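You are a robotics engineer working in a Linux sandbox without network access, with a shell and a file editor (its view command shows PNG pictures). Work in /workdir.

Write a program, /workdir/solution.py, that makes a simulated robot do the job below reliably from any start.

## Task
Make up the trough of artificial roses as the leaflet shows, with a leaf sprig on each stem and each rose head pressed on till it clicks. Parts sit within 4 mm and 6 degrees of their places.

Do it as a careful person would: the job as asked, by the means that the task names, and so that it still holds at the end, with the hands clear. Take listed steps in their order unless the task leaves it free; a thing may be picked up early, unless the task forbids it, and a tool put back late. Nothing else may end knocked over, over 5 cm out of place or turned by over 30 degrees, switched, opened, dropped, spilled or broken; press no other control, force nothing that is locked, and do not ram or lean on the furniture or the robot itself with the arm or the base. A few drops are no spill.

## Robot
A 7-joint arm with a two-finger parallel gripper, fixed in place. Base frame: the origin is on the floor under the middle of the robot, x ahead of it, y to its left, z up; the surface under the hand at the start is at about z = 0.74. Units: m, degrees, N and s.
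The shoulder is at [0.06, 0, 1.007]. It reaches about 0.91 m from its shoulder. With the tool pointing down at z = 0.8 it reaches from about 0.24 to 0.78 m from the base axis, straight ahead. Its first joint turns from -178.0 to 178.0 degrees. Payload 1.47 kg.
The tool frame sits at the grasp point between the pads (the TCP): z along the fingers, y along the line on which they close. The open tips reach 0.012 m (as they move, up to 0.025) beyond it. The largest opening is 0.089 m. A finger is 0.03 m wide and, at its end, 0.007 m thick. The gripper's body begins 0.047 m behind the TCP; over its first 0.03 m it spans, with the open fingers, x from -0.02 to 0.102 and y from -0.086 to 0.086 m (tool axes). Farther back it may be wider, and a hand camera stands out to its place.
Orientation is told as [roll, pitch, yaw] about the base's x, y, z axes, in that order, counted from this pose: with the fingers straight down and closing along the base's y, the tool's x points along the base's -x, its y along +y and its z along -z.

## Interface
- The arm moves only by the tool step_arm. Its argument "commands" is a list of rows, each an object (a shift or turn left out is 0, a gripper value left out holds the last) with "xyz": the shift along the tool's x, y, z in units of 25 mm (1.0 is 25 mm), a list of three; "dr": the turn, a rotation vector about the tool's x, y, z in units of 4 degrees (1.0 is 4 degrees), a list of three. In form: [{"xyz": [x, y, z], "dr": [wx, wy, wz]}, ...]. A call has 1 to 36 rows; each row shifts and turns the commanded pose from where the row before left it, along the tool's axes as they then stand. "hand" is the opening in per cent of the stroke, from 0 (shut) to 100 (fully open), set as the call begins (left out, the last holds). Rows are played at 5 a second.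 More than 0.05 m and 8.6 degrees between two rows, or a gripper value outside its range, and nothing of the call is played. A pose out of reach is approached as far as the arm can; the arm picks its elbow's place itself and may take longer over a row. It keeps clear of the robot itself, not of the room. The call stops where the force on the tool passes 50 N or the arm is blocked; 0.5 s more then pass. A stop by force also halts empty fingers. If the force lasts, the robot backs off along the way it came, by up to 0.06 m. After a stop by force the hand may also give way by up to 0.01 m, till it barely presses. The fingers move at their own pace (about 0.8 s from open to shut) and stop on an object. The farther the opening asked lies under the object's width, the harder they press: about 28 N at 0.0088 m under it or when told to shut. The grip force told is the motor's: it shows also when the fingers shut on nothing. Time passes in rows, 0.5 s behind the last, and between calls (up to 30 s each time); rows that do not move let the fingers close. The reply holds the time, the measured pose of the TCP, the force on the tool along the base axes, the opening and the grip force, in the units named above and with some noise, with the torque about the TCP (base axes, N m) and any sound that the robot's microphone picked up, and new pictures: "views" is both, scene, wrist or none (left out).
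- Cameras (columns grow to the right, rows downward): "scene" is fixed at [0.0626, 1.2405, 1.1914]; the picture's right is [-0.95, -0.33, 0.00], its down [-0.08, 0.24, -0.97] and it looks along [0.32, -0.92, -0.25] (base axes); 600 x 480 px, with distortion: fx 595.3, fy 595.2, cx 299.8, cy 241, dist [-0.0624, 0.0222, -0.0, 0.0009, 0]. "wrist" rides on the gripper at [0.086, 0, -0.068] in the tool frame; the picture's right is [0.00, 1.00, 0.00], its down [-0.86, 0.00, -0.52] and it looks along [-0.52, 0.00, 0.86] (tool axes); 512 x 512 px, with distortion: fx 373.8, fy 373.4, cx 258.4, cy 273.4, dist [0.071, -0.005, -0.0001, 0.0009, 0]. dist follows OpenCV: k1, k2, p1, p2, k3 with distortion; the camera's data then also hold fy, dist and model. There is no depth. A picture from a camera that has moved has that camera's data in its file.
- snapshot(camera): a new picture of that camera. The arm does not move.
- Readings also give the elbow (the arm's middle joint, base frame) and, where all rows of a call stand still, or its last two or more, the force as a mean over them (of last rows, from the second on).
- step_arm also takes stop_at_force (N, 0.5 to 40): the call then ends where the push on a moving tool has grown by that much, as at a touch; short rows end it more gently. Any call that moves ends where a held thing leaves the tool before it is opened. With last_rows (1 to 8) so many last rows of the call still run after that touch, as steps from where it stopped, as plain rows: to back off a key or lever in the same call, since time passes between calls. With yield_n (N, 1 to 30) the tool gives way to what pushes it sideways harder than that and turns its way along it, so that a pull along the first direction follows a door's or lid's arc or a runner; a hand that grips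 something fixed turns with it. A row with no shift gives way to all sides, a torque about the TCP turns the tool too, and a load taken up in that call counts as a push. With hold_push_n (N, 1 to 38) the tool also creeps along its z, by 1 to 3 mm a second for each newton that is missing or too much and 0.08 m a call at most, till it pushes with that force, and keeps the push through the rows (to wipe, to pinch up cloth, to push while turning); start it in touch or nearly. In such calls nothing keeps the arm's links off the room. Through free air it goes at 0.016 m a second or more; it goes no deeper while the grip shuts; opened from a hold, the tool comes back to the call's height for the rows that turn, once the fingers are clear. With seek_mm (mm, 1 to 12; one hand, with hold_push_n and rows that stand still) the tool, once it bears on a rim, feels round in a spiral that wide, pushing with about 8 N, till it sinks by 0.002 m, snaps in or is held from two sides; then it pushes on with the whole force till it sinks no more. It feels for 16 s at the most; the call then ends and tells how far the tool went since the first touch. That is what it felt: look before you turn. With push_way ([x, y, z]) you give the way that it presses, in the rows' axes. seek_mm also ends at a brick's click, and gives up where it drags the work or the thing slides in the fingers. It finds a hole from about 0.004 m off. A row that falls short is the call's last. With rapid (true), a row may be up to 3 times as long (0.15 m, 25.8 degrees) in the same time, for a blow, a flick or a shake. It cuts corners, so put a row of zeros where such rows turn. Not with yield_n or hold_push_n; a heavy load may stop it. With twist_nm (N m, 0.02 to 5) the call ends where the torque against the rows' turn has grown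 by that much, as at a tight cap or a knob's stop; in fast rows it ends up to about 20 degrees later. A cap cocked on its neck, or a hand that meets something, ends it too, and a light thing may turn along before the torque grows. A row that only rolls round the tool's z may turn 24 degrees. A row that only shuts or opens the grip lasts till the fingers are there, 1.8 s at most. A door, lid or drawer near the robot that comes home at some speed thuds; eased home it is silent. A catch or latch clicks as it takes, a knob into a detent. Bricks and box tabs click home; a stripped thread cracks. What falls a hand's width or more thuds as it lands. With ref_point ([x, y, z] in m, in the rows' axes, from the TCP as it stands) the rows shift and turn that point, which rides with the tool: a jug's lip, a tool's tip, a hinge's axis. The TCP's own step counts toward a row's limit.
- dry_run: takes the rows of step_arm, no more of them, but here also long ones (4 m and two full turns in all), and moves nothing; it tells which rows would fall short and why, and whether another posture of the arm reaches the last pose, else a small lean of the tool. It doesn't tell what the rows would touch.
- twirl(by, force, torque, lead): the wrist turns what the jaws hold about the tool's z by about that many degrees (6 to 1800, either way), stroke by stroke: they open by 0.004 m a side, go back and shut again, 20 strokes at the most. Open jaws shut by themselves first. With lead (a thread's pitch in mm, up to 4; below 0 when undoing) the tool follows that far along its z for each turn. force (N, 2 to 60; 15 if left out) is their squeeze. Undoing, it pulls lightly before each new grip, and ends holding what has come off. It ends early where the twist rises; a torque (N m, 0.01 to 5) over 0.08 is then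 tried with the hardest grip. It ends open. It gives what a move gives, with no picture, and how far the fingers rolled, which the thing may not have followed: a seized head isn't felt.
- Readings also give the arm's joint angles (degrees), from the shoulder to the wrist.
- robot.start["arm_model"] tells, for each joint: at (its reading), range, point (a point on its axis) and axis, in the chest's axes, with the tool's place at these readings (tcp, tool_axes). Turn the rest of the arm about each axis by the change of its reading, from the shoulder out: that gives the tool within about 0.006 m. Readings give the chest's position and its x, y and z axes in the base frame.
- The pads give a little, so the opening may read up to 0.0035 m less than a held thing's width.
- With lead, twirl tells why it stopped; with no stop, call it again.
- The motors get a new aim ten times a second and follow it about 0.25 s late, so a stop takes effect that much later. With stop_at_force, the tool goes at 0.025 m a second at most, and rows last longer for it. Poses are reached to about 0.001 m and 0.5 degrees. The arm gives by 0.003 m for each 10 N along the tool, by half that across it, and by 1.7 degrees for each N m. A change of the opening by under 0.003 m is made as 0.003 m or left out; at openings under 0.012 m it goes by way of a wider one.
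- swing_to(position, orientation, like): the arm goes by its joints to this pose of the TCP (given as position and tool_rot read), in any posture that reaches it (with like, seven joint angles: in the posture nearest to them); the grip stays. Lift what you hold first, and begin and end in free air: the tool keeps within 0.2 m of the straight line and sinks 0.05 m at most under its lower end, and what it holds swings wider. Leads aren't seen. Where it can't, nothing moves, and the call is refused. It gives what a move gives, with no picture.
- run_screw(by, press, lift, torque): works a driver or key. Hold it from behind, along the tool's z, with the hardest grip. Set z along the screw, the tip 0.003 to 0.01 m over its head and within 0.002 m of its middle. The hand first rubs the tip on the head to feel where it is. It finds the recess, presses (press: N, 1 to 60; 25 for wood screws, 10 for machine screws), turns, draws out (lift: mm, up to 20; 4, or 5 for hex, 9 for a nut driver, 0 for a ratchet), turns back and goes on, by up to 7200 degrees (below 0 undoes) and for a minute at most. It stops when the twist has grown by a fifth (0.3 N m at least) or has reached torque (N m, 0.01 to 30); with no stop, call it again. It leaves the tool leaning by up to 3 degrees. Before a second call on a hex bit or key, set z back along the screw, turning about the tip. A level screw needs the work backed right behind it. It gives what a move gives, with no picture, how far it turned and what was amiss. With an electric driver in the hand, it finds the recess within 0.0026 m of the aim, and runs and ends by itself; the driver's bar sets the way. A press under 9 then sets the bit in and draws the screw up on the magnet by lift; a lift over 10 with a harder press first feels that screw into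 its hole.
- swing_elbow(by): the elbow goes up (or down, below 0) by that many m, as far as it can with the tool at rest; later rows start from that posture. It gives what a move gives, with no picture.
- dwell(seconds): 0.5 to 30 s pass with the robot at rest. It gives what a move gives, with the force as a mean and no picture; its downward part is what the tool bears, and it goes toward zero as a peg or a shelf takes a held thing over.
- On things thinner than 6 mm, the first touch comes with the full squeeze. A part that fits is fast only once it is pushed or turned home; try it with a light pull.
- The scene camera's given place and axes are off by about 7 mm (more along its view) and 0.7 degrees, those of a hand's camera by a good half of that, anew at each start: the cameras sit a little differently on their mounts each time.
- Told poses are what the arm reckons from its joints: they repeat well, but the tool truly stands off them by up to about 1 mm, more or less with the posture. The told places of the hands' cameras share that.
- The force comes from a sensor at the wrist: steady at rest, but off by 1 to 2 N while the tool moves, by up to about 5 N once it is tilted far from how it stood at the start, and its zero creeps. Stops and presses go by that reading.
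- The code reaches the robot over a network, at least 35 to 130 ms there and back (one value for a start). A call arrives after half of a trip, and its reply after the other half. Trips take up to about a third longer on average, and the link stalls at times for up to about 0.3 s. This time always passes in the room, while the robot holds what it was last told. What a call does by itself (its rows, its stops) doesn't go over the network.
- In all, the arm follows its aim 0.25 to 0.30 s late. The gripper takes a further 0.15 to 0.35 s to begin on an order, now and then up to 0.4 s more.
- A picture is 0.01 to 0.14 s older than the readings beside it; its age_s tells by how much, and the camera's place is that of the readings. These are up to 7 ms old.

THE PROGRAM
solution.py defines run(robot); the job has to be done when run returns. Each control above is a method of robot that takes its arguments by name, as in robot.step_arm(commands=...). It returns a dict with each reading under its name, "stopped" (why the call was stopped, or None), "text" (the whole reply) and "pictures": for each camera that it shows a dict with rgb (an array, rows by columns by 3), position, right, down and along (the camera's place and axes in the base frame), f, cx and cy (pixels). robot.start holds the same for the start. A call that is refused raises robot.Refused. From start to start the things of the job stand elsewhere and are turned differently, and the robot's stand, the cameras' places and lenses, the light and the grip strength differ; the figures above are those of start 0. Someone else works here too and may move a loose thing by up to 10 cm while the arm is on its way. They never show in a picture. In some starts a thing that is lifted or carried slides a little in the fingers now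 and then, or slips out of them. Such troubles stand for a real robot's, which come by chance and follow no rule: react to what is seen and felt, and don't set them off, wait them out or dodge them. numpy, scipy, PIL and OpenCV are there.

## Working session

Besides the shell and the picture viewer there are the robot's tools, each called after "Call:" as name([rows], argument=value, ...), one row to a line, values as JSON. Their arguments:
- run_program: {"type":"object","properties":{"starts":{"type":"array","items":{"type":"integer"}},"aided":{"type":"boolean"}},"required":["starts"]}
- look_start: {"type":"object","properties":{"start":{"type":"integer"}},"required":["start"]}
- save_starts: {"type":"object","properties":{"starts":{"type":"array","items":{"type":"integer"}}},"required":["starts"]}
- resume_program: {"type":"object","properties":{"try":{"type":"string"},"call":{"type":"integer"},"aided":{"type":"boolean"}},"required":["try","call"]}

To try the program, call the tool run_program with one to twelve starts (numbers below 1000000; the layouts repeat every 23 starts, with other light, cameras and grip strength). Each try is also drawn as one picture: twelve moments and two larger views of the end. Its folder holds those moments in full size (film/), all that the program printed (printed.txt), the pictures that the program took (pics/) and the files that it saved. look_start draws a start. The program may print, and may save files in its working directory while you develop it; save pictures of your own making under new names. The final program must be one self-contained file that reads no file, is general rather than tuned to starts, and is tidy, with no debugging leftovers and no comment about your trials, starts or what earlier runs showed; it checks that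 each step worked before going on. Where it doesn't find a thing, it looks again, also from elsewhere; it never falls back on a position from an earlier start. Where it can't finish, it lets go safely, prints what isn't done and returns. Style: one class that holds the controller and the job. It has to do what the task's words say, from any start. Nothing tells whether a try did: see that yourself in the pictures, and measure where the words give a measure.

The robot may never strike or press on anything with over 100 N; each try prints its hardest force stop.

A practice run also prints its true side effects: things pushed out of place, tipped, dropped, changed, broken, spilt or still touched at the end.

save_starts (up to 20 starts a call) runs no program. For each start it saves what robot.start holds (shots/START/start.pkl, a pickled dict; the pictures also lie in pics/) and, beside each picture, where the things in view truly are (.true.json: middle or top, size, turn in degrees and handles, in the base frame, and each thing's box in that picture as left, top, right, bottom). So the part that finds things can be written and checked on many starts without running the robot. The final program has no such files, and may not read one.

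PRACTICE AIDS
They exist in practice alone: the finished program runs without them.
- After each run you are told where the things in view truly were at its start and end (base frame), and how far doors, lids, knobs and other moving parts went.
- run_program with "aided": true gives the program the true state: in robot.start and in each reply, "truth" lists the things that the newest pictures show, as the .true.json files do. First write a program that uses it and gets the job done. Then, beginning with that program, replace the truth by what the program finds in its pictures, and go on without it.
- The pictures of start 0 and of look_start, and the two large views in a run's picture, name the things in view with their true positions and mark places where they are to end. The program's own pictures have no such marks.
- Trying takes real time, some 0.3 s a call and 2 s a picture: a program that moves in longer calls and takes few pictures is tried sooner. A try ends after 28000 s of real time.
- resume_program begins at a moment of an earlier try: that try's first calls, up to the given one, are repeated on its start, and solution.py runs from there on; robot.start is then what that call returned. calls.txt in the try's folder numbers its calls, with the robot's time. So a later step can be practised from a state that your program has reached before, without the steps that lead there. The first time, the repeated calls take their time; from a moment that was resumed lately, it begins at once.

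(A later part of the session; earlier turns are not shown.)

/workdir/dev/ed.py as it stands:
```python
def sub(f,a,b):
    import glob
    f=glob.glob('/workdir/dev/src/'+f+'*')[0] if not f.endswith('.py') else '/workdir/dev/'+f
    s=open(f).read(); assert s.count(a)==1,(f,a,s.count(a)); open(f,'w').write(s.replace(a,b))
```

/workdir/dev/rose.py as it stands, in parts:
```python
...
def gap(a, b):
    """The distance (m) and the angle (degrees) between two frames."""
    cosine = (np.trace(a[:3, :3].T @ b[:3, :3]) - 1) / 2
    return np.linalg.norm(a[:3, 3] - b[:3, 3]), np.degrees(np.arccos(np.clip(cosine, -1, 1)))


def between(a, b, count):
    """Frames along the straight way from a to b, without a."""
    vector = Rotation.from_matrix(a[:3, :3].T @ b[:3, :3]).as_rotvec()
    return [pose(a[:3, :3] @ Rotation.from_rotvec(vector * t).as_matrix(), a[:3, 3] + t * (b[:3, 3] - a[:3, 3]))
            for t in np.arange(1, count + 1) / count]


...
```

```bash
cd /workdir/dev; cat src/50_fit.py src/60_scene.py src/65_find.py src/68_map.py
```

```text
    # ---------------------------------------------------------------- fitting a part's shape to pictures

    def outline(self, view, part):
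        """Points on the part's outline in this view, their outward directions in the picture and their pieces' looks."""
        eye = apply(inverse(part.frame), view.frame[:3, 3])
        hulls = []
        for looks, points in part.pieces:
            if looks == "bore" and (eye - points[0]) @ UP * (points[0, 2] - part.length / 2) <= 0:
                continue
            uv = self.pixels(view, apply(part.frame, points))
            order = cv2.convexHull(uv.astype(np.float32), returnPoints=False)[:, 0]
            sides = np.roll(uv[order], -1, 0) - uv[order]
            hulls.append(Bag(looks=looks, points=points[order], uv=uv[order], lengths=np.linalg.norm(sides, axis=1),
                             normals=unit(sides[:, ::-1] * [1, -1]), depth=np.linalg.norm(points.mean(0) - eye)))
        found = []
        for hull in hulls:
            run = np.r_[0, np.cumsum(np.minimum(hull.lengths, 2 + hull.lengths / 3))]
            at = np.linspace(0, run[-1], int(np.clip(run[-1] / 2, 8, 70)), endpoint=False)
            side = np.searchsorted(run, at, "right") - 1
            share = ((at - run[side]) / (run[side + 1] - run[side]))[:, None]
            points = apply(part.frame, hull.points[side] * (1 - share) + np.roll(hull.points, -1, 0)[side] * share)
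            uv, shown = self.pixels(view, points), points[:, 2] > part.floor - 0.004
            for other in hulls:
                hides = other.looks == hull.looks or other.depth < hull.depth
                if other is not hull and hides and "bore" not in (hull.looks, other.looks):
                    shown &= np.max(uv @ other.normals.T - np.sum(other.uv * other.normals, 1), 1) > 1
            found.append((points[shown], hull.normals[side][shown], np.full(shown.sum(), hull.looks)))
        return [np.concatenate(column) for column in zip(*found)]

    def edges(self, view, part, reach):
        """For each outline point in sight: the point, its direction, the picture's edge across it and that edge's worth."""
        points, normals, looks = self.outline(view, part)
        uv = self.pixels(view, points)
        inside = np.all((uv > 2) & (uv < np.array(view.free.shape[::-1]) - 3), 1)
        inside[inside] = view.free[tuple(uv[inside, ::-1].round().astype(int).T)] > 0
        if inside.sum() < 6:
            return None
        points, normals, looks, uv = points[inside], normals[inside], looks[inside], uv[inside]
        scale = view.lens[0, 0] / np.linalg.norm(points.mean(0) - view.frame[:3, 3])
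        span = int(np.clip(reach * scale, 2, 30)) + 1
        margin = int(np.clip(0.008 * scale, 6, 24))
        steps = np.arange(-span - 7, span + margin + 2)
        across = (uv[:, None] + normals[:, None] * steps[:, None]).astype(np.float32)
        along = lambda image: self.lookup(image, across)
        ahead = lambda rows, by: np.roll(rows, -by, 1)
        colour = along(view.rgb) * self.balance
        grey = ndimage.uniform_filter1d(colour.mean(2), 7, axis=1)
        change = ahead(colour, 1) - ahead(colour, -1)
        brighter = change.mean(2)
        contrast = np.sqrt(brighter ** 2 + 4 * change.var(2)) / (grey + 0.047)
        strength = contrast / (contrast + 0.15)
        fits = np.where(brighter > 0, 1.0, 0.0)
        for name in set(looks) - {"bore"}:
            own = along(getattr(view, name))
            beyond = ahead(own, 2)
            if name == "pale":
                # Pale petals are no other colour than the table; their outline is the last strong edge.
                beyond = np.max([ahead(strength, by) for by in range(4, margin + 1)], 0) / (strength + 0.01)
            fits[looks == name] = (np.maximum(ahead(own, -2), ahead(own, -3)) * np.maximum(1 - 0.8 * beyond, 0))[looks == name]
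        crest = (contrast >= ahead(contrast, 1)) & (contrast >= ahead(contrast, -1)) & (along(view.free) > 0)
        worth = strength * fits * crest * (np.abs(steps) <= span)
        best, rows = np.argmax(worth * np.exp(-0.7 * (steps / span) ** 2), 1).clip(1), np.arange(len(uv))
        offset = steps[best] - 1 + self.peak(contrast[rows[:, None], best[:, None] + [-1, 0, 1]])
        return Bag(view=view, points=points, normals=normals, uv=uv + normals * offset[:, None], offset=offset,
                   scale=scale, worth=np.clip(worth[rows, best] / 0.15 - 0.5, 0, 1))

    def fit(self, part, views, spread, pivot=None, reaches=(0.008, 0.005, 0.003, 0.002, 0.0012, 0.0012)):
        """Moves the part's frame onto its edges in the views; spread (m, rad) tells how freely, along the pivot's axes.

        Returns the share of the outline that the better views bear out, and sets part.evidence.
        """
        pivot = pose(part.frame[:3, :3], middle(part)) if pivot is None else pivot
        own, twist, spread = inverse(pivot) @ part.frame, np.zeros(6), np.array(spread, float)
        for reach in reaches:
            found = [edges for edges in (self.edges(view, part, reach) for view in views) if edges]
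            if not found:
                break
            rows, misses, weights, limits = [], [], [], []
            here = nudged(pivot, twist)
            for edges in found:
                arms = edges.points - here[:3, 3]
                moves = [np.broadcast_to(axis, arms.shape) for axis in here[:3, :3].T]
                moves += [np.cross(axis, arms) for axis in here[:3, :3].T]
                shifts = self.pixels(edges.view, edges.points + 1e-4 * np.array(moves)) - self.pixels(edges.view, edges.points)
                rows.append(np.sum(shifts * edges.normals, 2).T / 1e-4)
                misses.append(edges.offset)
                weights.append(edges.worth / (1 + (0.0006 * edges.scale) ** 2) / 3)
                limits.append(np.full(len(arms), 0.5 + reach * edges.scale / 3))
            rows, misses, weights, limits = map(np.concatenate, (rows, misses, weights, limits))
            step = np.zeros(6)
            for _ in range(4):
                weight = weights / (1 + ((misses - rows @ step) / limits) ** 2)
                step = np.linalg.solve(rows.T * weight @ rows + np.diag(spread ** -2),
                                       rows.T * weight @ misses - twist / spread ** 2)
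            twist += step
            part.frame = nudged(pivot, twist) @ own
        borne = [edges.worth * (np.abs(edges.offset) < 1 + 0.0007 * edges.scale) for edges in found]
        part.evidence = sum(np.sum(hits - 0.4) for hits in borne)
        shares = sorted((hits.sum() / max(len(hits), 25) for hits in borne), reverse=True)
        return float(np.mean(shares[:(len(shares) + 1) // 2])) if shares else 0.0

    # ---------------------------------------------------------------- the table and what stands on it

    def stereo(self, a, b, cell=0.0015):
        """The surface points that two views from the same height agree on, levelled by the table top."""
        eye, base = a.frame[:3, 3], (b.frame[:3, 3] - a.frame[:3, 3]) * [1, 1, 0]
        length, height = np.linalg.norm(base), eye[2] - TABLE
        lowest = -int(length * 0.8 / (height + 0.8) / cell)
        count = (int(length * 0.28 / (height - 0.28) / cell) - lowest) // 16 * 16 + 16
        plane = apply(pose(axes(UP, base), eye + base / 2 - UP * height), self.grid(np.zeros(3), 0.36, cell))
        pictures, seen = [], []
        for view in (a, b):
            picture, free = self.sample(view, cv2.GaussianBlur(view.rgb, (0, 0), 0.7), plane)
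            pictures.append(cv2.copyMakeBorder(np.uint8(255 * np.sqrt(picture)), 0, 0, lowest + count, -lowest, cv2.BORDER_CONSTANT))
            seen.append(free)
        matcher = cv2.StereoSGBM_create(lowest, count, 5, P1=600, P2=4000, disp12MaxDiff=1, preFilterCap=31, uniquenessRatio=12,
                                        speckleWindowSize=60, speckleRange=2, mode=cv2.STEREO_SGBM_MODE_SGBM_3WAY)
        size = len(plane)
        shift = matcher.compute(*pictures)[:, lowest + count:lowest + count + size] / 16
        column = np.arange(size) - shift
        good = (shift >= lowest) & seen[0] & (column >= 0) & (column < size)
        good &= np.take_along_axis(seen[1], np.clip(column, 0, size - 1).astype(int), 1)
        plane, shift = plane[good], shift[good] * cell
        terms, table = np.c_[(plane - eye)[:, :2], np.ones(len(plane))], np.zeros(3)
        for thickness in (0.02, 0.01, 0.006, 0.004, 0.003):
            flat = np.abs(shift - terms @ table) < thickness * length / height
            if flat.sum() > 3000:
                table = np.linalg.lstsq(terms[flat], shift[flat], rcond=None)[0]
        shift -= terms @ table
        return plane + (eye - plane) * (shift / (length + shift))[:, None]

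    @staticmethod
    def cells(points, cell):
        """A number for each little cube that holds any of these points; the next cube up has the next number."""
        return np.unique((np.round(points / cell).astype(np.int64) + 2048) @ [1 << 24, 1 << 12, 1])

    @staticmethod
    def centres(cells, cell):
        return (((cells[:, None] >> [24, 12, 0]) & 4095) - 2048) * cell

    def surfaces(self, views, cell=0.004):
        """The points of the table top and of all above it that several pairs of views agree on."""
        found = []
        for k, a in enumerate(views):
            for b in views[:k]:
                if 0.05 < gap(a.frame, b.frame)[0] < 0.155 and abs(a.frame[2, 3] - b.frame[2, 3]) < 0.01:
                    points = self.stereo(a, b)
                    found.append(self.cells(points[points[:, 2] > TABLE - 0.01], cell))
        cells, votes = np.unique(np.concatenate(found), return_counts=True)
        stacked = votes * (np.diff(cells, prepend=0) == 1)
        near = votes + np.roll(stacked, -1) + np.roll(votes, 1) * (stacked > 0)
        return self.centres(cells[(votes >= 2) & (near >= 4)], cell)

    def carve(self, views, looks, cell=0.002):
        """The points above the table that have these looks in most views, and in which share of the views."""
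        found = []
        for view in views:
            pixels = np.argwhere((getattr(view, looks) > 127) & (view.free > 0))[:, ::-1]
            if len(pixels):
                heights = np.arange(TABLE + 0.004, TABLE + 0.2, 2 * cell)
                found.append(self.cells(self.on_level(view, pixels, heights[:, None, None]).reshape(-1, 3), cell))
        cells, votes = np.unique(np.concatenate(found + [np.zeros(0, np.int64)]), return_counts=True)
        points = self.centres(cells[votes >= 3], cell)
        return points, self.share(views, looks, points)

    def share(self, views, looks, points):
        """How far each point has these looks, as a mean over the views in which the trough does not hide it."""
        total, count = np.zeros(len(points)), np.full(len(points), 0.3)
        for view in views if len(points) else ():
            values, seen = self.sample(view, getattr(view, looks), points)
            if self.trough is not None:
                ray = view.frame[:3, 3] - points
                seen &= ~self.over_trough(points + ray * (RIM - points[:, 2:]) / ray[:, 2:]) | (points[:, 2] > FOAM - 0.001)
            total, count = total + values * seen, count + seen
        return total / count

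    def over_trough(self, points, slack=0.0):
        return np.all(np.abs(apply(inverse(self.trough), points)[..., :2]) < TROUGH_HALF + slack, -1)

    def leaflets(self, cloud):
        """The leaning cards, of which the cloud holds only the lower part, in full; and the rest of the cloud."""
        cards = [np.zeros((0, 3))]
        for _ in range(3):
            high = cloud[(cloud[:, 2] > TABLE + 0.03) & ~self.over_trough(cloud, 0.01)]
            best = (0, None, None)
            for facing in np.arange(0, 360, 1.5):
                frame = axes(turn(level(facing), CARD_LEAN) @ UP, level(facing))
                counts = np.convolve(np.bincount(np.int64((high @ frame[:, 2] + 3) / 0.003), minlength=3), np.ones(3), "same")
                best = max(best, (counts.max(), frame, (counts.argmax() + 0.5) * 0.003 - 3), key=lambda entry: entry[0])
            if not best[0]:
                break
            card = pose(best[1], best[1][:, 2] * best[2])
            local = apply(inverse(card), high)
            on_card = np.abs(local[:, 2]) < 0.006
            along = np.sort(local[on_card & (high[:, 2] > TABLE + 0.06), 0])
            along = max(np.split(along, np.flatnonzero(np.diff(along) > 0.03) + 1), key=len)
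            if len(along) < 250:
                break
            local = apply(inverse(card), cloud)
            bare = local[(cloud[:, 2] < TABLE + 0.005) & (local[:, 2] < -0.01) & (local[:, 2] > -0.06), 0]
            unseen = max(0, CARD_WIDTH - np.ptp(along))
            before, after = (np.sort(np.r_[beyond[beyond > 0], np.full(21, unseen)])[20] for beyond in (along[0] - bare, bare - along[-1]))
            xs = np.arange(along[0] - before - 0.005, along[-1] + after + 0.01, 0.006)
            ys = (TABLE - card[2, 3]) / card[2, 1] + np.arange(0, CARD_HEIGHT, 0.006)
            cards.append(apply(card, [(x, y, 0) for x in xs for y in ys]))
            cloud = cloud[(local[:, 2] > 0.012) | (local[:, 0] < xs[0]) | (local[:, 0] > xs[-1])]
        return np.vstack(cards), cloud

    # ---------------------------------------------------------------- finding the loose parts

    def bars(self, views, points, lengths, inside, outside):
        """Frames, best first and with x along them, between pairs of the points where this green pattern shows."""
        if not len(points):
            return []
        apart = np.triu(spatial.distance.cdist(points, points))
        pairs = np.argwhere((apart > lengths[0]) & (apart < lengths[1]))
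        crowd = spatial.cKDTree(points)
        for share in (0.5, 0.25, 0.75):
            pairs = pairs[crowd.query(points[pairs[:, 0]] * share + points[pairs[:, 1]] * (1 - share))[0] < 0.009]
        if not len(pairs):
            return []
        odds = 1 / np.bincount(pairs.ravel())[pairs].sum(1)
        starts, ends = points[pairs[np.argsort(self.random.random(len(pairs)) / odds)[:12000]].T]
        x = unit(ends - starts)
        y = unit(np.cross(UP + [1e-3, 0, 0], x))
        centres = (starts + ends) / 2
        pattern = np.vstack([inside, outside])
        spots = centres[:, None] + pattern[:, :1] * x[:, None] + pattern[:, 1:] * y[:, None]
        green = self.share(views, "plant", spots.reshape(-1, 3)).reshape(spots.shape[:2])
        score = green[:, :len(inside)].mean(1) - green[:, len(inside):].mean(1)
        return [pose(np.column_stack([x[k], y[k], np.cross(x[k], y[k])]), centres[k]) for k in np.argsort(-score) if score[k] > 0.45]

    def best_of(self, guesses, views, favour=0.2):
        """The guess that the views bear out best once it is fitted to them, with some favour for the first."""
        for guess in guesses:
            spread = (0.01, 0.01, 0.01, 0.2, 0.2, 0.2)
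            if guess.kind == "stem" and guess.floor > TABLE:
                spread = (0.01, 0.01, 0.0003, 0.05, 0.05, 0.01)
            elif guess.kind == "head" and abs(guess.frame[2, 2]) > 0.9:
                spread = (0.01, 0.01, 0.01, 0.02, 0.02, 0.01)
            guess.borne = self.fit(guess, views, spread)
        guesses[0].evidence += favour * abs(guesses[0].evidence)
        return max(guesses, key=lambda guess: guess.evidence)

    def stem_along(self, views, bar):
        way, guesses = bar[:3, 0] * np.sign(bar[2, 0] + 1e-9), []
        if way[2] > 0.95:
            foot, floor = (SOCKET_FLOOR, FOAM) if self.over_trough(bar[:3, 3]) else (STAND_FLOOR, STAND_TOP)
            for variant in STEM_LENGTHS:
                guesses.append(new_part("stem", variant, pose(axes(way), bar[:3, 3] + way * (foot - bar[2, 3]) / way[2]), floor))
        else:
            line = bar[:3, 3] + np.arange(-100, 101)[:, None] * 0.002 * way
            labels = ndimage.label(ndimage.uniform_filter1d(self.share(views, "plant", line), 7) > 0.3)[0]
            centre = line[labels == labels[100]].mean(0)
            guesses = [new_part("stem", variant, pose(axes(z), centre - z * length / 2))
                       for variant, length in STEM_LENGTHS.items() for z in (way, -way)]
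        return self.best_of(guesses, views, 0)

    def sprig_along(self, views, bar):
        guesses = [new_part("sprig", "leaf", bar @ pose(turn([1, 0, 0], roll)) @ pose(at=-0.009 * UP)) for roll in (0, 180, 70, -70)]
        return self.best_of(guesses, views)

    def head_about(self, views, centre):
        coloured = self.share(views, "petal", centre + lathe((0.012, 0))).mean() > 0.35
        at = lambda z, by=0.0: new_part("head", "pink" if coloured else "white", pose(axes(z), centre + by - 0.031 * z))
        if not self.colour_of(at(UP), views):
            return None
        ways = np.array([-UP] + [turn(level(a), LYING) @ UP for a in range(0, 360, 15)])
        calyx = sum(self.share(views, "plant", centre - depth * ways) for depth in (0.018, 0.024)) / 2
        ways = [UP] + [ways[k] for k in {0, calyx.argmax()} if calyx[k] > 0.25]
        shifts = [np.zeros(3)] + ([] if coloured else [0.014 * UP, -0.014 * UP, *(0.008 * level(a) for a in range(0, 360, 60))])
        head = self.best_of([self.best_of([at(z, by) for by in shifts], views, 0) for z in ways], views)
        colour = self.colour_of(head, views)
        return new_part("head", colour, head.frame, borne=head.borne) if colour else None

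    def colour_of(self, head, views):
        """White, pink or purple by the petals' mean colour; None if it is no rose's colour."""
        spots = apply(head.frame, lathe((0.005, 0.036), (0.01, 0.034), (0.013, 0.03), (0.017, 0.036)))
        total = np.full(3, 1e-6)
        for view in views:
            colour, seen = self.sample(view, view.rgb, spots)
            total += (seen * self.sample(view, getattr(view, head.pieces[-1][0]), spots)[0]) @ colour
        red, green, blue = np.log(total * self.balance)
        if head.variant != "white":
            return "purple" if blue - green > 0.62 else "pink"
        return "white" if -0.03 < red - green < 0.09 and -0.18 < blue - green < 0.01 else None

    def bumps(self, cloud, cell=0.004):
        """The middles of the round humps that are about as big as a head."""
        index = np.round((cloud[:, :2] - cloud[:, :2].min(0)) / cell).astype(int)
        heights = np.full(index.max(0) + 1, TABLE)
        np.maximum.at(heights, tuple(index.T), cloud[:, 2])
        r = np.hypot(*np.mgrid[-9:10, -9:10]) * cell
        top = ndimage.percentile_filter(heights, 40, footprint=r < 0.017)
        rise = top - ndimage.percentile_filter(heights, 75, footprint=(r > 0.029) & (r < 0.037))
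        rise = cv2.GaussianBlur(np.clip(rise, 0, 0.03), (0, 0), 2)
        peaks = np.argwhere((rise > 0.005) & (rise == ndimage.maximum_filter(rise, 9)))
        return np.c_[cloud[:, :2].min(0) + peaks * cell, top[tuple(peaks.T)] - 0.009]

    @staticmethod
    def lumps(points):
        """The middles of the places where these points crowd."""
        found = []
        while len(points) > 60:
            crowd = spatial.cKDTree(points).query_ball_point(points, 0.022, return_length=True)
            apart = np.linalg.norm((points - points[crowd.argmax()]) * [1, 1, 0.6], axis=1)
            if crowd.max() < 60:
                break
            found.append(points[apart < 0.022].mean(0))
            points = points[apart > 0.03]
        return found

    def find_parts(self, views, cloud, known):
        """The known loose parts and all others that show in these views."""
        parts = list(known)

        def taken(point, others):
            """Whether one of the others lies there, or right above or below."""
            balls = np.vstack([apply(other.frame, other.balls[:, :3]) for other in others] + [-9 * UP])
            return np.linalg.norm((balls - point) * [1, 1, 0.3], axis=1).min() < 0.011

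        def gather(kind, seeds, examine, least):
            tried = []
            for seed in seeds:
                at = seed if kind == "head" else seed[:3, 3]
                others = self.placed + [part for part in parts if part.kind == kind]
                if not taken(at, others) and all(np.linalg.norm(at - before) > 0.015 for before in tried):
                    tried.append(at)
                    part = examine([view for view in views if self.sample(view, view.grey, at)[1]], seed)
                    if part and part.borne > least and not taken(middle(part), others):
                        parts.append(part)
            alike = sorted((part for part in parts if part.kind == kind), key=lambda part: -part.borne)
            wanted = len(LEAFLET[kind]) - sum(part.kind == kind for part in self.placed)
            parts[:] = [part for part in parts if part.kind != kind] + alike[:wanted]

        green, shares = self.carve(views, "plant")
        green = green[np.argsort(-shares)[:np.sum(shares > 0.6)]]
        green = green[np.unique(np.round(green / [0.006, 0.006, 0.012]), axis=0, return_index=True)[1]]
        rod = np.c_[np.linspace(-0.036, 0.036, 9), np.zeros(9)]
        rails = np.vstack([rod[::2] + [0, 0.008], rod[::2] - [0, 0.008]])
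        gather("stem", self.bars(views, green, (0.06, 0.09), rod, rails), self.stem_along, 0.58)
        mirrored = lambda *spots: np.vstack([np.array(spots) * sides for sides in ([1, 1], [1, -1], [-1, 1], [-1, -1])])
        leaves = mirrored((0.003, 0.003), (0.016, 0.006), (0.026, 0.006), (0.035, 0.001))
        around = mirrored((0.004, 0.014), (0.022, 0.018), (0.045, 0.008))
        gather("sprig", self.bars(views, green, (0.045, 0.075), leaves, around), self.sprig_along, 0.63)
        petals, shares = self.carve(views, "petal", 0.004)
        humps = self.bumps(cloud[~self.over_trough(cloud, 0.006) | (cloud[:, 2] > RIM + 0.01)])
        gather("head", [*humps, *self.lumps(petals[shares > 0.7])], self.head_about, 0.55)
        return parts

    def map_out(self, views, known=()):
        """Finds the table's edge, the loose parts and all else that stands in the way."""
        cloud = self.surfaces(views)
        flat = np.unique(np.round(cloud[np.abs(cloud[:, 2] - TABLE) < 0.005, :2] / 0.004), axis=0) * 0.004
        crowd = spatial.cKDTree(flat).query_ball_point(flat, 0.02, return_length=True)
        self.table = spatial.ConvexHull(flat[crowd > 30]).equations
        cards, cloud = self.leaflets(cloud)
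        self.loose = self.find_parts(views, cloud, known)
        cloud = cloud[(cloud[:, 2] > TABLE + 0.01) & ~self.over_trough(cloud, 0.008)]
        balls = np.vstack([self.balls_of(part) for part in self.loose + self.placed] + [[0, 0, -9, 0]])
        distance, nearest = spatial.cKDTree(balls[:, :3]).query(cloud)
        apart = (distance - balls[nearest, 3] > 0.014) | (self.share(views, "wood", cloud) > 0.6)
        cloud = cloud[apart]
        crowd = spatial.cKDTree(cloud).query_ball_point(cloud, 0.009, return_length=True)
        self.scenery, self.ground = np.vstack([cards, cloud[crowd > 4]]), TABLE
        self.watch()
```

```bash
cd /workdir/dev; cat harness.py stub.py sm.sh build.sh replay.py ed.py
```

```text
"""dev only: logs what the job does against the truth (if aided) to log.txt"""
import time,pickle,traceback,numpy as np,cv2,rose
from rose import *
class Spy:
    def __init__(s,r): s._r=r; s.start=r.start; s.Refused=r.Refused; s.truth=[]; s.clock=0; s.n=0; s.last=None
    def __getattr__(s,k):
        f=getattr(s._r,k)
        def g(**kw):
            try: rep=f(**kw)
            except s.Refused as e: s.job.log('REFUSED',k,e,'q',s.job.q.round(0),str(kw)[:200]); raise
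            s.n+=1; s.clock=rep.get('clock',s.clock)
            if rep.get('truth'): s.truth=rep['truth']
            if k!='snapshot': s.last=rep
            heard=[l for l in rep['text'].split('\n') if l.startswith('heard')]
            if rep.get('stopped') or heard: s.job.log('   ',k,(rep.get('stopped') or '')[:70],*heard,rep.get('wrist_force'))
            return rep
        return g
def mm(x): return '['+' '.join('%.1f'%(1000*v) for v in x)+']'
class Job(RoseTrough):
    def __init__(s,r):
        s.f=open('log.txt','w'); spy=Spy(r); spy.job=s; s.nshot=0; super().__init__(spy)
    def log(s,*a): print(s.robot.n,'%.0fs'%s.robot.clock,*a,file=s.f,flush=True)
    def err(s,p,frame=None,rot=None):
        F=p.frame if frame is None else frame; c=apply(F,UP*p.length/2); C=[t for t in s.robot.truth if p.kind in t['name']]
        if not C: return ''
        t=min(C,key=lambda t:np.linalg.norm(c-t['centre'])); e=c-t['centre']; e=e if rot is None else e@rot
        return 'err%s tilt%.1f/%s'%(mm(e),angle(F[:3,2],UP),t['tilt'])+(' yaw%.1f'%wrap(bearing(F[:3,0])-t['yaw'],180) if p.kind=='sprig' else '')
    def shot(s,tag,part,views):
        from data import overlay
        ims=[overlay(s,v,part,size=256) for v in views]; cv2.imwrite('o%04d_%s_%s.jpg'%(s.robot.n,tag,part.kind),np.hstack(ims)[:,:,::-1])
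    def dump(s,tag,views=None):
        d={k:v for k,v in vars(s).items() if k not in('robot','f','obstacles')}
        if views: d['views']=[Bag(rgb=v.rgb,told=v.told,frame=v.frame,lens=v.lens,dist=v.dist,free=v.free) for v in views]
        d['truth']=s.robot.truth; pickle.dump(d,open('s%04d_%s.pkl'%(s.robot.n,tag),'wb'))
    def map_out(s,views,known=()):
        s.dump('map',views); super().map_out(views,known); s.log('MAP',len(views),'loose',len(s.loose),[ (p.name,middle(p).round(2).tolist(),round(p.borne,2),round(angle(p.frame[:3,2],UP))) for p in s.loose if p.borne<.75 or p.frame[2,2]<.8],'cam',mm(s.camera_error[:3,3]),'trough',mm(s.trough[:3,3]))
    def choose(s,kind,socket):
        t=time.time(); s.dump('choose'); p=super().choose(kind,socket); s.log('PLAN',p.part.name,'socket',p.goal.socket,middle(p.part).round(3),'cost %.1f theta %.0f'%(p.cost,angle(p.grip[:3,2],-UP)),'%.0fs'%(time.time()-t)); return p
    def examine(s,part,views):
        try: return super().examine(part,views)
        finally: s.log(' examine',len(views),part.name,'b%.2f'%part.borne,s.err(part)); s.shot('exam',part,views)
    def fit(s,part,views,spread,*a):
        f=part.frame; b=super().fit(part,views,spread,*a)
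        if tuple(spread)[:3]==(.002,.002,.001): s.log(' atgrasp b%.2f'%b,mm(part.frame[:3,3]-f[:3,3]),s.err(part)); s.shot('grasp',part,views)
        return b
    def feel_held(s,views):
        f=s.held.frame; super().feel_held(views); h=s.held
        s.log(' held b%.2f w%.1f g%.0f'%(h.borne,s.width*1000,s.robot.last['gripper_force']),'shift',mm(h.frame[:3,3]-f[:3,3]),'%.1fdeg'%gap(f,h.frame)[1],s.err(h,s.tool@h.frame,s.tool[:3,:3])); s.shot('held',h,[v.in_hand for v in views])
    def colour_of(s,head,views):
        r=super().colour_of(head,views)
        if len(views)<=4 and head.variant!='white' and r:
            spots=apply(head.frame,lathe((0.005,0.036),(0.01,0.034),(0.013,0.03),(0.017,0.036))); t=np.full(3,1e-6)
            for v in views:
                c,seen=s.sample(v,v.rgb,spots); c=c*s.balance; t+=(seen*s.sample(v,v.petal,spots)[0])@c
            s.log(' TINT',r,'%.2f'%np.log(t[2]/t[1]))
        return r
    def refit_stem(s,stem,views):
        b=super().refit_stem(stem,views); s.log(' stem',len(views),'b%.2f'%b,s.err(stem)); s.shot('stem',stem,views); return b
    def slide_down(s,seat,depth):
        r=super().slide_down(seat,depth); s.log(' slide short %.1f'%(r*1000),'F',s.force); return r
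    def press(s,k):
        s.tr=[]; r=super().press(k); s.log(' press',s.clicked,'F',s.force,' '.join(s.tr)); s.tr=None; return r
    def play(s,*a,**k):
        r=super().play(*a,**k)
        if getattr(s,'tr',None) is not None: s.tr.append('%.1f/%.0f'%(s.tool[2,3]*1000%100,s.force[2]))
        return r
    def confirm(s,part,views):
        r=super().confirm(part,views); s.shot('check',part,views)
        s.log('CHECK',r,part.name,part.socket,'b%.2f'%part.borne,'off',mm(apply(inverse(s.trough),middle(part))-[PITCH*(part.socket-2),0,s.goal_for(part.kind,part.socket).frames[0][2,3]+middle(part)[2]-part.frame[2,3]-s.trough[2,3]]),s.err(part),'yawoff %.1f'%wrap(bearing(part.frame[:3,0])-bearing(s.trough[:3,1]),180) if part.kind=='sprig' else ''); return r
    def mend(s,part):
        s.log('MEND',part.name,part.socket); super().mend(part)
    def set_down(s):
        s.log('SETDOWN',s.held.name); super().set_down()
    def review(s):
        s.log('REVIEW'); super().review()
class Faulty(Job):
    """dev only: lets parts fall on purpose, to practise the recovery"""
    def __init__(s,r):
        super().__init__(r); import os,flags; s.rng=np.random.default_rng(int(os.getcwd().split('start')[1])); s.count=Counter(); s.dropping=False
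        s.when={k:set(s.rng.choice(5,n,replace=False)) for k,n in flags.DROPS.items()}; s.nopress=flags.NOPRESS
    def carry_to(s,goal):
        k=s.held.kind; key=(k,goal.socket); s.dropping=goal.socket in s.when.get(k,()) and not s.count[key]; s.count[key]+=1
        s.left=s.rng.uniform(.1,.9)*np.linalg.norm((goal.frames[0][:3,3]-s.tool[:3,3])[:2])
        try: return super().carry_to(goal)
        finally: s.dropping=False
    def go(s,frames,**o):
        if s.dropping:
            run=np.cumsum([np.linalg.norm((b-a)[:2,3]) for a,b in zip([s.aim]+frames,frames)])
            if run[-1]>s.left:
                super().go(frames[:int(np.searchsorted(run,s.left))+1]); name=s.held.name; s.log('DROP',name,(s.tool@s.held.frame)[:3,3].round(3)); s.held=None
                s.play([s.aim],hand=100*(s.width+.014)/STROKE); s.play([s.aim],hand=0); raise RuntimeError(f'the {name} was let fall')
            s.left-=run[-1]
        super().go(frames,**o)
    def press(s,k):
        if s.held and k in s.nopress: s.log('NOPRESS'); return 0
        return super().press(k)
def tb():
    t=traceback.format_exc()
    return '' if t.startswith('NoneType') else ' @'+'<'.join(f.name for f in traceback.extract_tb(__import__('sys').exc_info()[2])[::-1][:6])
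def run(robot):
    import flags; j=(Faulty if flags.DROPS or flags.NOPRESS else Job)(robot); rose.print=lambda *a:(j.log('PRINT',*a,tb()),print(*a))
    try: j.run()
    except Exception: j.log(traceback.format_exc()); print('CRASH')
    j.log('END',__import__('resource').getrusage(0).ru_maxrss//1024,'MB')
import sys
sys.path.insert(0,'/workdir/dev')
from harness import run
#!/bin/bash
# summary of the logs of run number $1
for d in /workdir/runs/$1_start*; do echo "== $(basename $d) $(tail -1 $d/log.txt | cut -c1-30) tries>1: $(grep -c 'slide short [0-9][0-9]\|slide short [7-9]\.' $d/log.txt)"; grep -E 'DROP|PRINT|MEND|SETDOWN|press False|CHECK False|Traceback|Error' $d/log.txt | grep -v 'made up' | cut -c1-${2:-150} | head -${3:-8}; done
#!/bin/bash
cd /workdir/dev; cat src/*.py > rose.py
import json,glob,os,pickle,numpy as np,cv2,time,sys
from rose import *
from data import save,overlay
class Fake:
    def __init__(s,start): s.start=start
    def snapshot(s,camera): return {'pictures':{'wrist':s.pic}}
def pics(run,a,b):
    out=[]
    for f in sorted(glob.glob(f'/workdir/runs/{run}/pics/*_wrist.json')):
        n=int(os.path.basename(f).split('_')[0])
        if a<=n<=b:
            d=json.load(open(f)); d['rgb']=cv2.imread(f[:-4]+'png')[:,:,::-1].copy(); d['n']=n; out.append(d)
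    return sorted(out,key=lambda d:d['n'])
def job(run):
    s=int(run.split('start')[1]); return RoseTrough(Fake(pickle.load(open(f'/workdir/shots/{s%23}/start.pkl','rb'))))
def views(j,run,a,b,width=.07):
    V=[]; j.width=width
    for p in pics(run,a,b):
        j.robot.pic=p; v=j.look(); v.n=p['n']; V.append(v)
    return V
def first(run,end,n=21):
    j=job(run); V=views(j,run,1,end); j.set_balance(V); j.trough=j.find_trough(V[-n-6:-6]); j.fit_trough(V,calibrate=True)
    return j,[v for v in V if abs(v.told[2,3]-1.2)<.01][-n:]
def state(run,n):
    f=sorted(glob.glob(f'/workdir/runs/{run}/s{n:04d}*.pkl'))[0]
    j=RoseTrough.__new__(RoseTrough); d=pickle.load(open(f,'rb')); V=d.pop('views',None); vars(j).update(d); j.watch()
    if V:
        for v in V: j.develop(v)
    return j,V
def sub(f,a,b):
    import glob
    f=glob.glob('/workdir/dev/src/'+f+'*')[0] if not f.endswith('.py') else '/workdir/dev/'+f
    s=open(f).read(); assert s.count(a)==1,(f,a,s.count(a)); open(f,'w').write(s.replace(a,b))
```

```bash
cd /workdir/dev; cp -r src src_v3; cat > flags.py <<'E'
DROPS={}
NOPRESS=()
E
python - <<'E'
from ed import sub
sub('20','''        """Sends the tool through these frames, one row each. Returns why it stopped, or None."""
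''','''        """Sends the tool through these frames, one row each where a row goes that far. Returns why it stopped, or None."""
        frames = [frame for a, b in zip([self.aim, *frames], frames)
                  for frame in between(a, b, int(np.max(np.divide(gap(a, b), (0.045, 8)))) + 1)]
''')
E
./build.sh; python -c "import rose"; cp rose.py ../solution.py; cat src/40_trough.py | head -130
```

```text
    # ---------------------------------------------------------------- the trough and the camera's mounting

    def sample(self, view, image, points):
        """The image's values where these points show, and whether the hand and the picture's edge leave them in sight."""
        uv = self.pixels(view, points).astype(np.float32)
        count, shape = uv.size // 2, uv.shape[:-1]
        flat = np.resize(uv, (count // 256 + 1, 256, 2))
        values = self.lookup(image, flat)
        seen = cv2.remap(view.free, flat, None, cv2.INTER_NEAREST).ravel()[:count] > 0
        return values.reshape(flat.size // 2, -1)[:count].reshape(shape + image.shape[2:]), seen.reshape(shape)

    @staticmethod
    def grid(centre, half, cell):
        """A level square of points about centre; rows run along y and columns along x."""
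        steps = np.arange(-round(half / cell), round(half / cell) + 1) * cell
        return centre + np.stack(np.broadcast_arrays(steps[None], steps[:, None], 0.0), -1)

    def rings_in(self, view):
        """The pale rings that show in the foam's plane."""
        cell = 0.001
        centre = self.on_level(view, [256, 230], FOAM)
        points = self.grid(centre, 0.32, cell)
        grey, seen = self.sample(view, view.grey, points)
        light, foam = np.log(grey + 0.024), self.sample(view, view.olive, points)[0]
        r = np.hypot(*np.mgrid[-14:15, -14:15]) * cell
        band = lambda image, low, high: cv2.filter2D(image, -1, ((r >= low) & (r < high)) / np.sum((r >= low) & (r < high)))
        ring = band(light, 0.005, 0.0075)
        score = np.minimum(ring - band(light, 0.01, 0.014), 2 * (ring - band(light, 0, 0.003)))
        score *= (band(foam, 0.01, 0.014) > 0.6) & seen
        peaks = (score > 0.18) & (score == ndimage.maximum_filter(score, 21))
        return points[peaks]

    @staticmethod
    def sockets_of(trough):
        return apply(trough, [[PITCH * k, 0, 0] for k in range(-2, 3)])

    def find_trough(self, views):
        """The frame of the row of five sockets, or None."""
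        rings = np.vstack([self.rings_in(view) for view in views])
        if len(rings) < 3:
            return None
        spots = np.array([(x, y, 0) for x in (-0.155, 0.155, -0.2, 0.2) for y in (-0.015, 0, 0.015)])
        best, found = 0, None
        for a in rings[np.unique(np.round(rings / 0.01), axis=0, return_index=True)[1]]:
            for b in rings[np.abs(np.linalg.norm(rings - a, axis=1) - 2 * PITCH) < 0.008][:3]:
                for middle_socket in (a, (a + b) / 2):
                    frame = pose(axes(UP, b - a), middle_socket)
                    hits = (spatial.distance.cdist(self.sockets_of(frame), rings) < 0.008).sum(1)
                    if np.count_nonzero(hits) >= 3:
                        foam = self.share(views, "olive", apply(frame, spots)).reshape(2, -1).mean(1)
                        score = np.count_nonzero(hits) + 3 * (foam[0] - foam[1]) + 0.01 * hits.sum()
                        if score > max(best, 4.8):
                            best, found = score, frame
        return found

    def ring_centre(self, view, guess):
        """The pixel of the socket's middle, from its ring's outer edge, or None."""
        spokes = np.array([level(a) for a in range(0, 360, 10)])
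        centre = np.array(guess, float)
        for reach in (0.0045, 0.003, 0.0015):
            radii = RING + np.arange(-reach, reach, 0.00025)
            points = centre + spokes[:, None] * radii[:, None]
            inner, seen = self.sample(view, view.grey, points - 0.0008 * spokes[:, None])
            outer, also = self.sample(view, view.grey, points + 0.0008 * spokes[:, None])
            plant, _ = self.sample(view, view.plant, points)
            drop = (inner - outer) / (inner + outer + 0.03)
            good = seen.all(1) & also.all(1) & (drop.max(1) > 0.08) & (plant.max(1) < 0.5)
            if good.sum() < 22:
                return None
            edge = radii[0] + 0.00025 * self.peak(inner - outer)
            terms = np.c_[spokes[:, :2], np.ones(36)][good]
            weight = np.ones(len(terms))
            for _ in range(6):
                fit = np.linalg.lstsq(terms * weight[:, None], edge[good] * weight, rcond=None)[0]
                misfit = terms @ fit - edge[good]
                weight = 1 / np.sqrt(1 + (misfit / 0.0003) ** 2)
            centre[:2] += fit[:2]
        round_enough = np.sum(np.abs(misfit) < 0.0004) >= 20 and abs(fit[2] - RING) < 0.0008
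        return self.pixels(view, centre) if round_enough else None

    @staticmethod
    def peak(rows):
        """Where each row has its top, between samples."""
        at = np.clip(rows.argmax(1), 1, rows.shape[1] - 2)
        before, top, after = (rows[np.arange(len(rows)), at + k] for k in (-1, 0, 1))
        return at + np.clip((after - before) / np.maximum(2 * (2 * top - before - after), 1e-9), -1, 1)

    def sightings(self, views, trough):
        found = [(view, k, self.ring_centre(view, socket))
                 for view in views for k, socket in enumerate(self.sockets_of(trough))]
        return [sighting for sighting in found if sighting[2] is not None]

    def fit_trough(self, views, calibrate=False):
        """Sets the trough, and if asked how the camera really sits on the hand, by the sockets' places in these views."""
        for _ in range(2):
            sightings = self.sightings(views, self.trough)
            if len(sightings) < 3:
                return False
            spreads = np.r_[0.01, 0.01, 0.1, np.repeat([0.004, 0.008] if calibrate else [], 3)]

            def misfit(x):
                sockets = self.sockets_of(nudged(self.trough, [*x[1:3], x[0], 0, 0, x[3]]))
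                if calibrate:
                    self.camera_error = nudged(np.eye(4), x[4:])
                    for view in views:
                        view.frame = view.told @ self.camera_error
                pixels = [self.pixels(view, sockets[k]) - pixel for view, k, pixel in sightings]
                return np.r_[np.ravel(pixels) / 0.4, x[1:] / spreads, (sockets[2, 2] - FOAM) / 0.0005]

            x = optimize.least_squares(misfit, np.zeros(len(spreads) + 1), loss="soft_l1", x_scale=0.001).x
            misfit(x)
            self.move_trough(nudged(self.trough, [*x[1:3], x[0], 0, 0, x[3]]))
        return True

    def move_trough(self, frame):
        for part in self.placed:
            part.frame = frame @ inverse(self.trough) @ part.frame
        self.trough = frame
```

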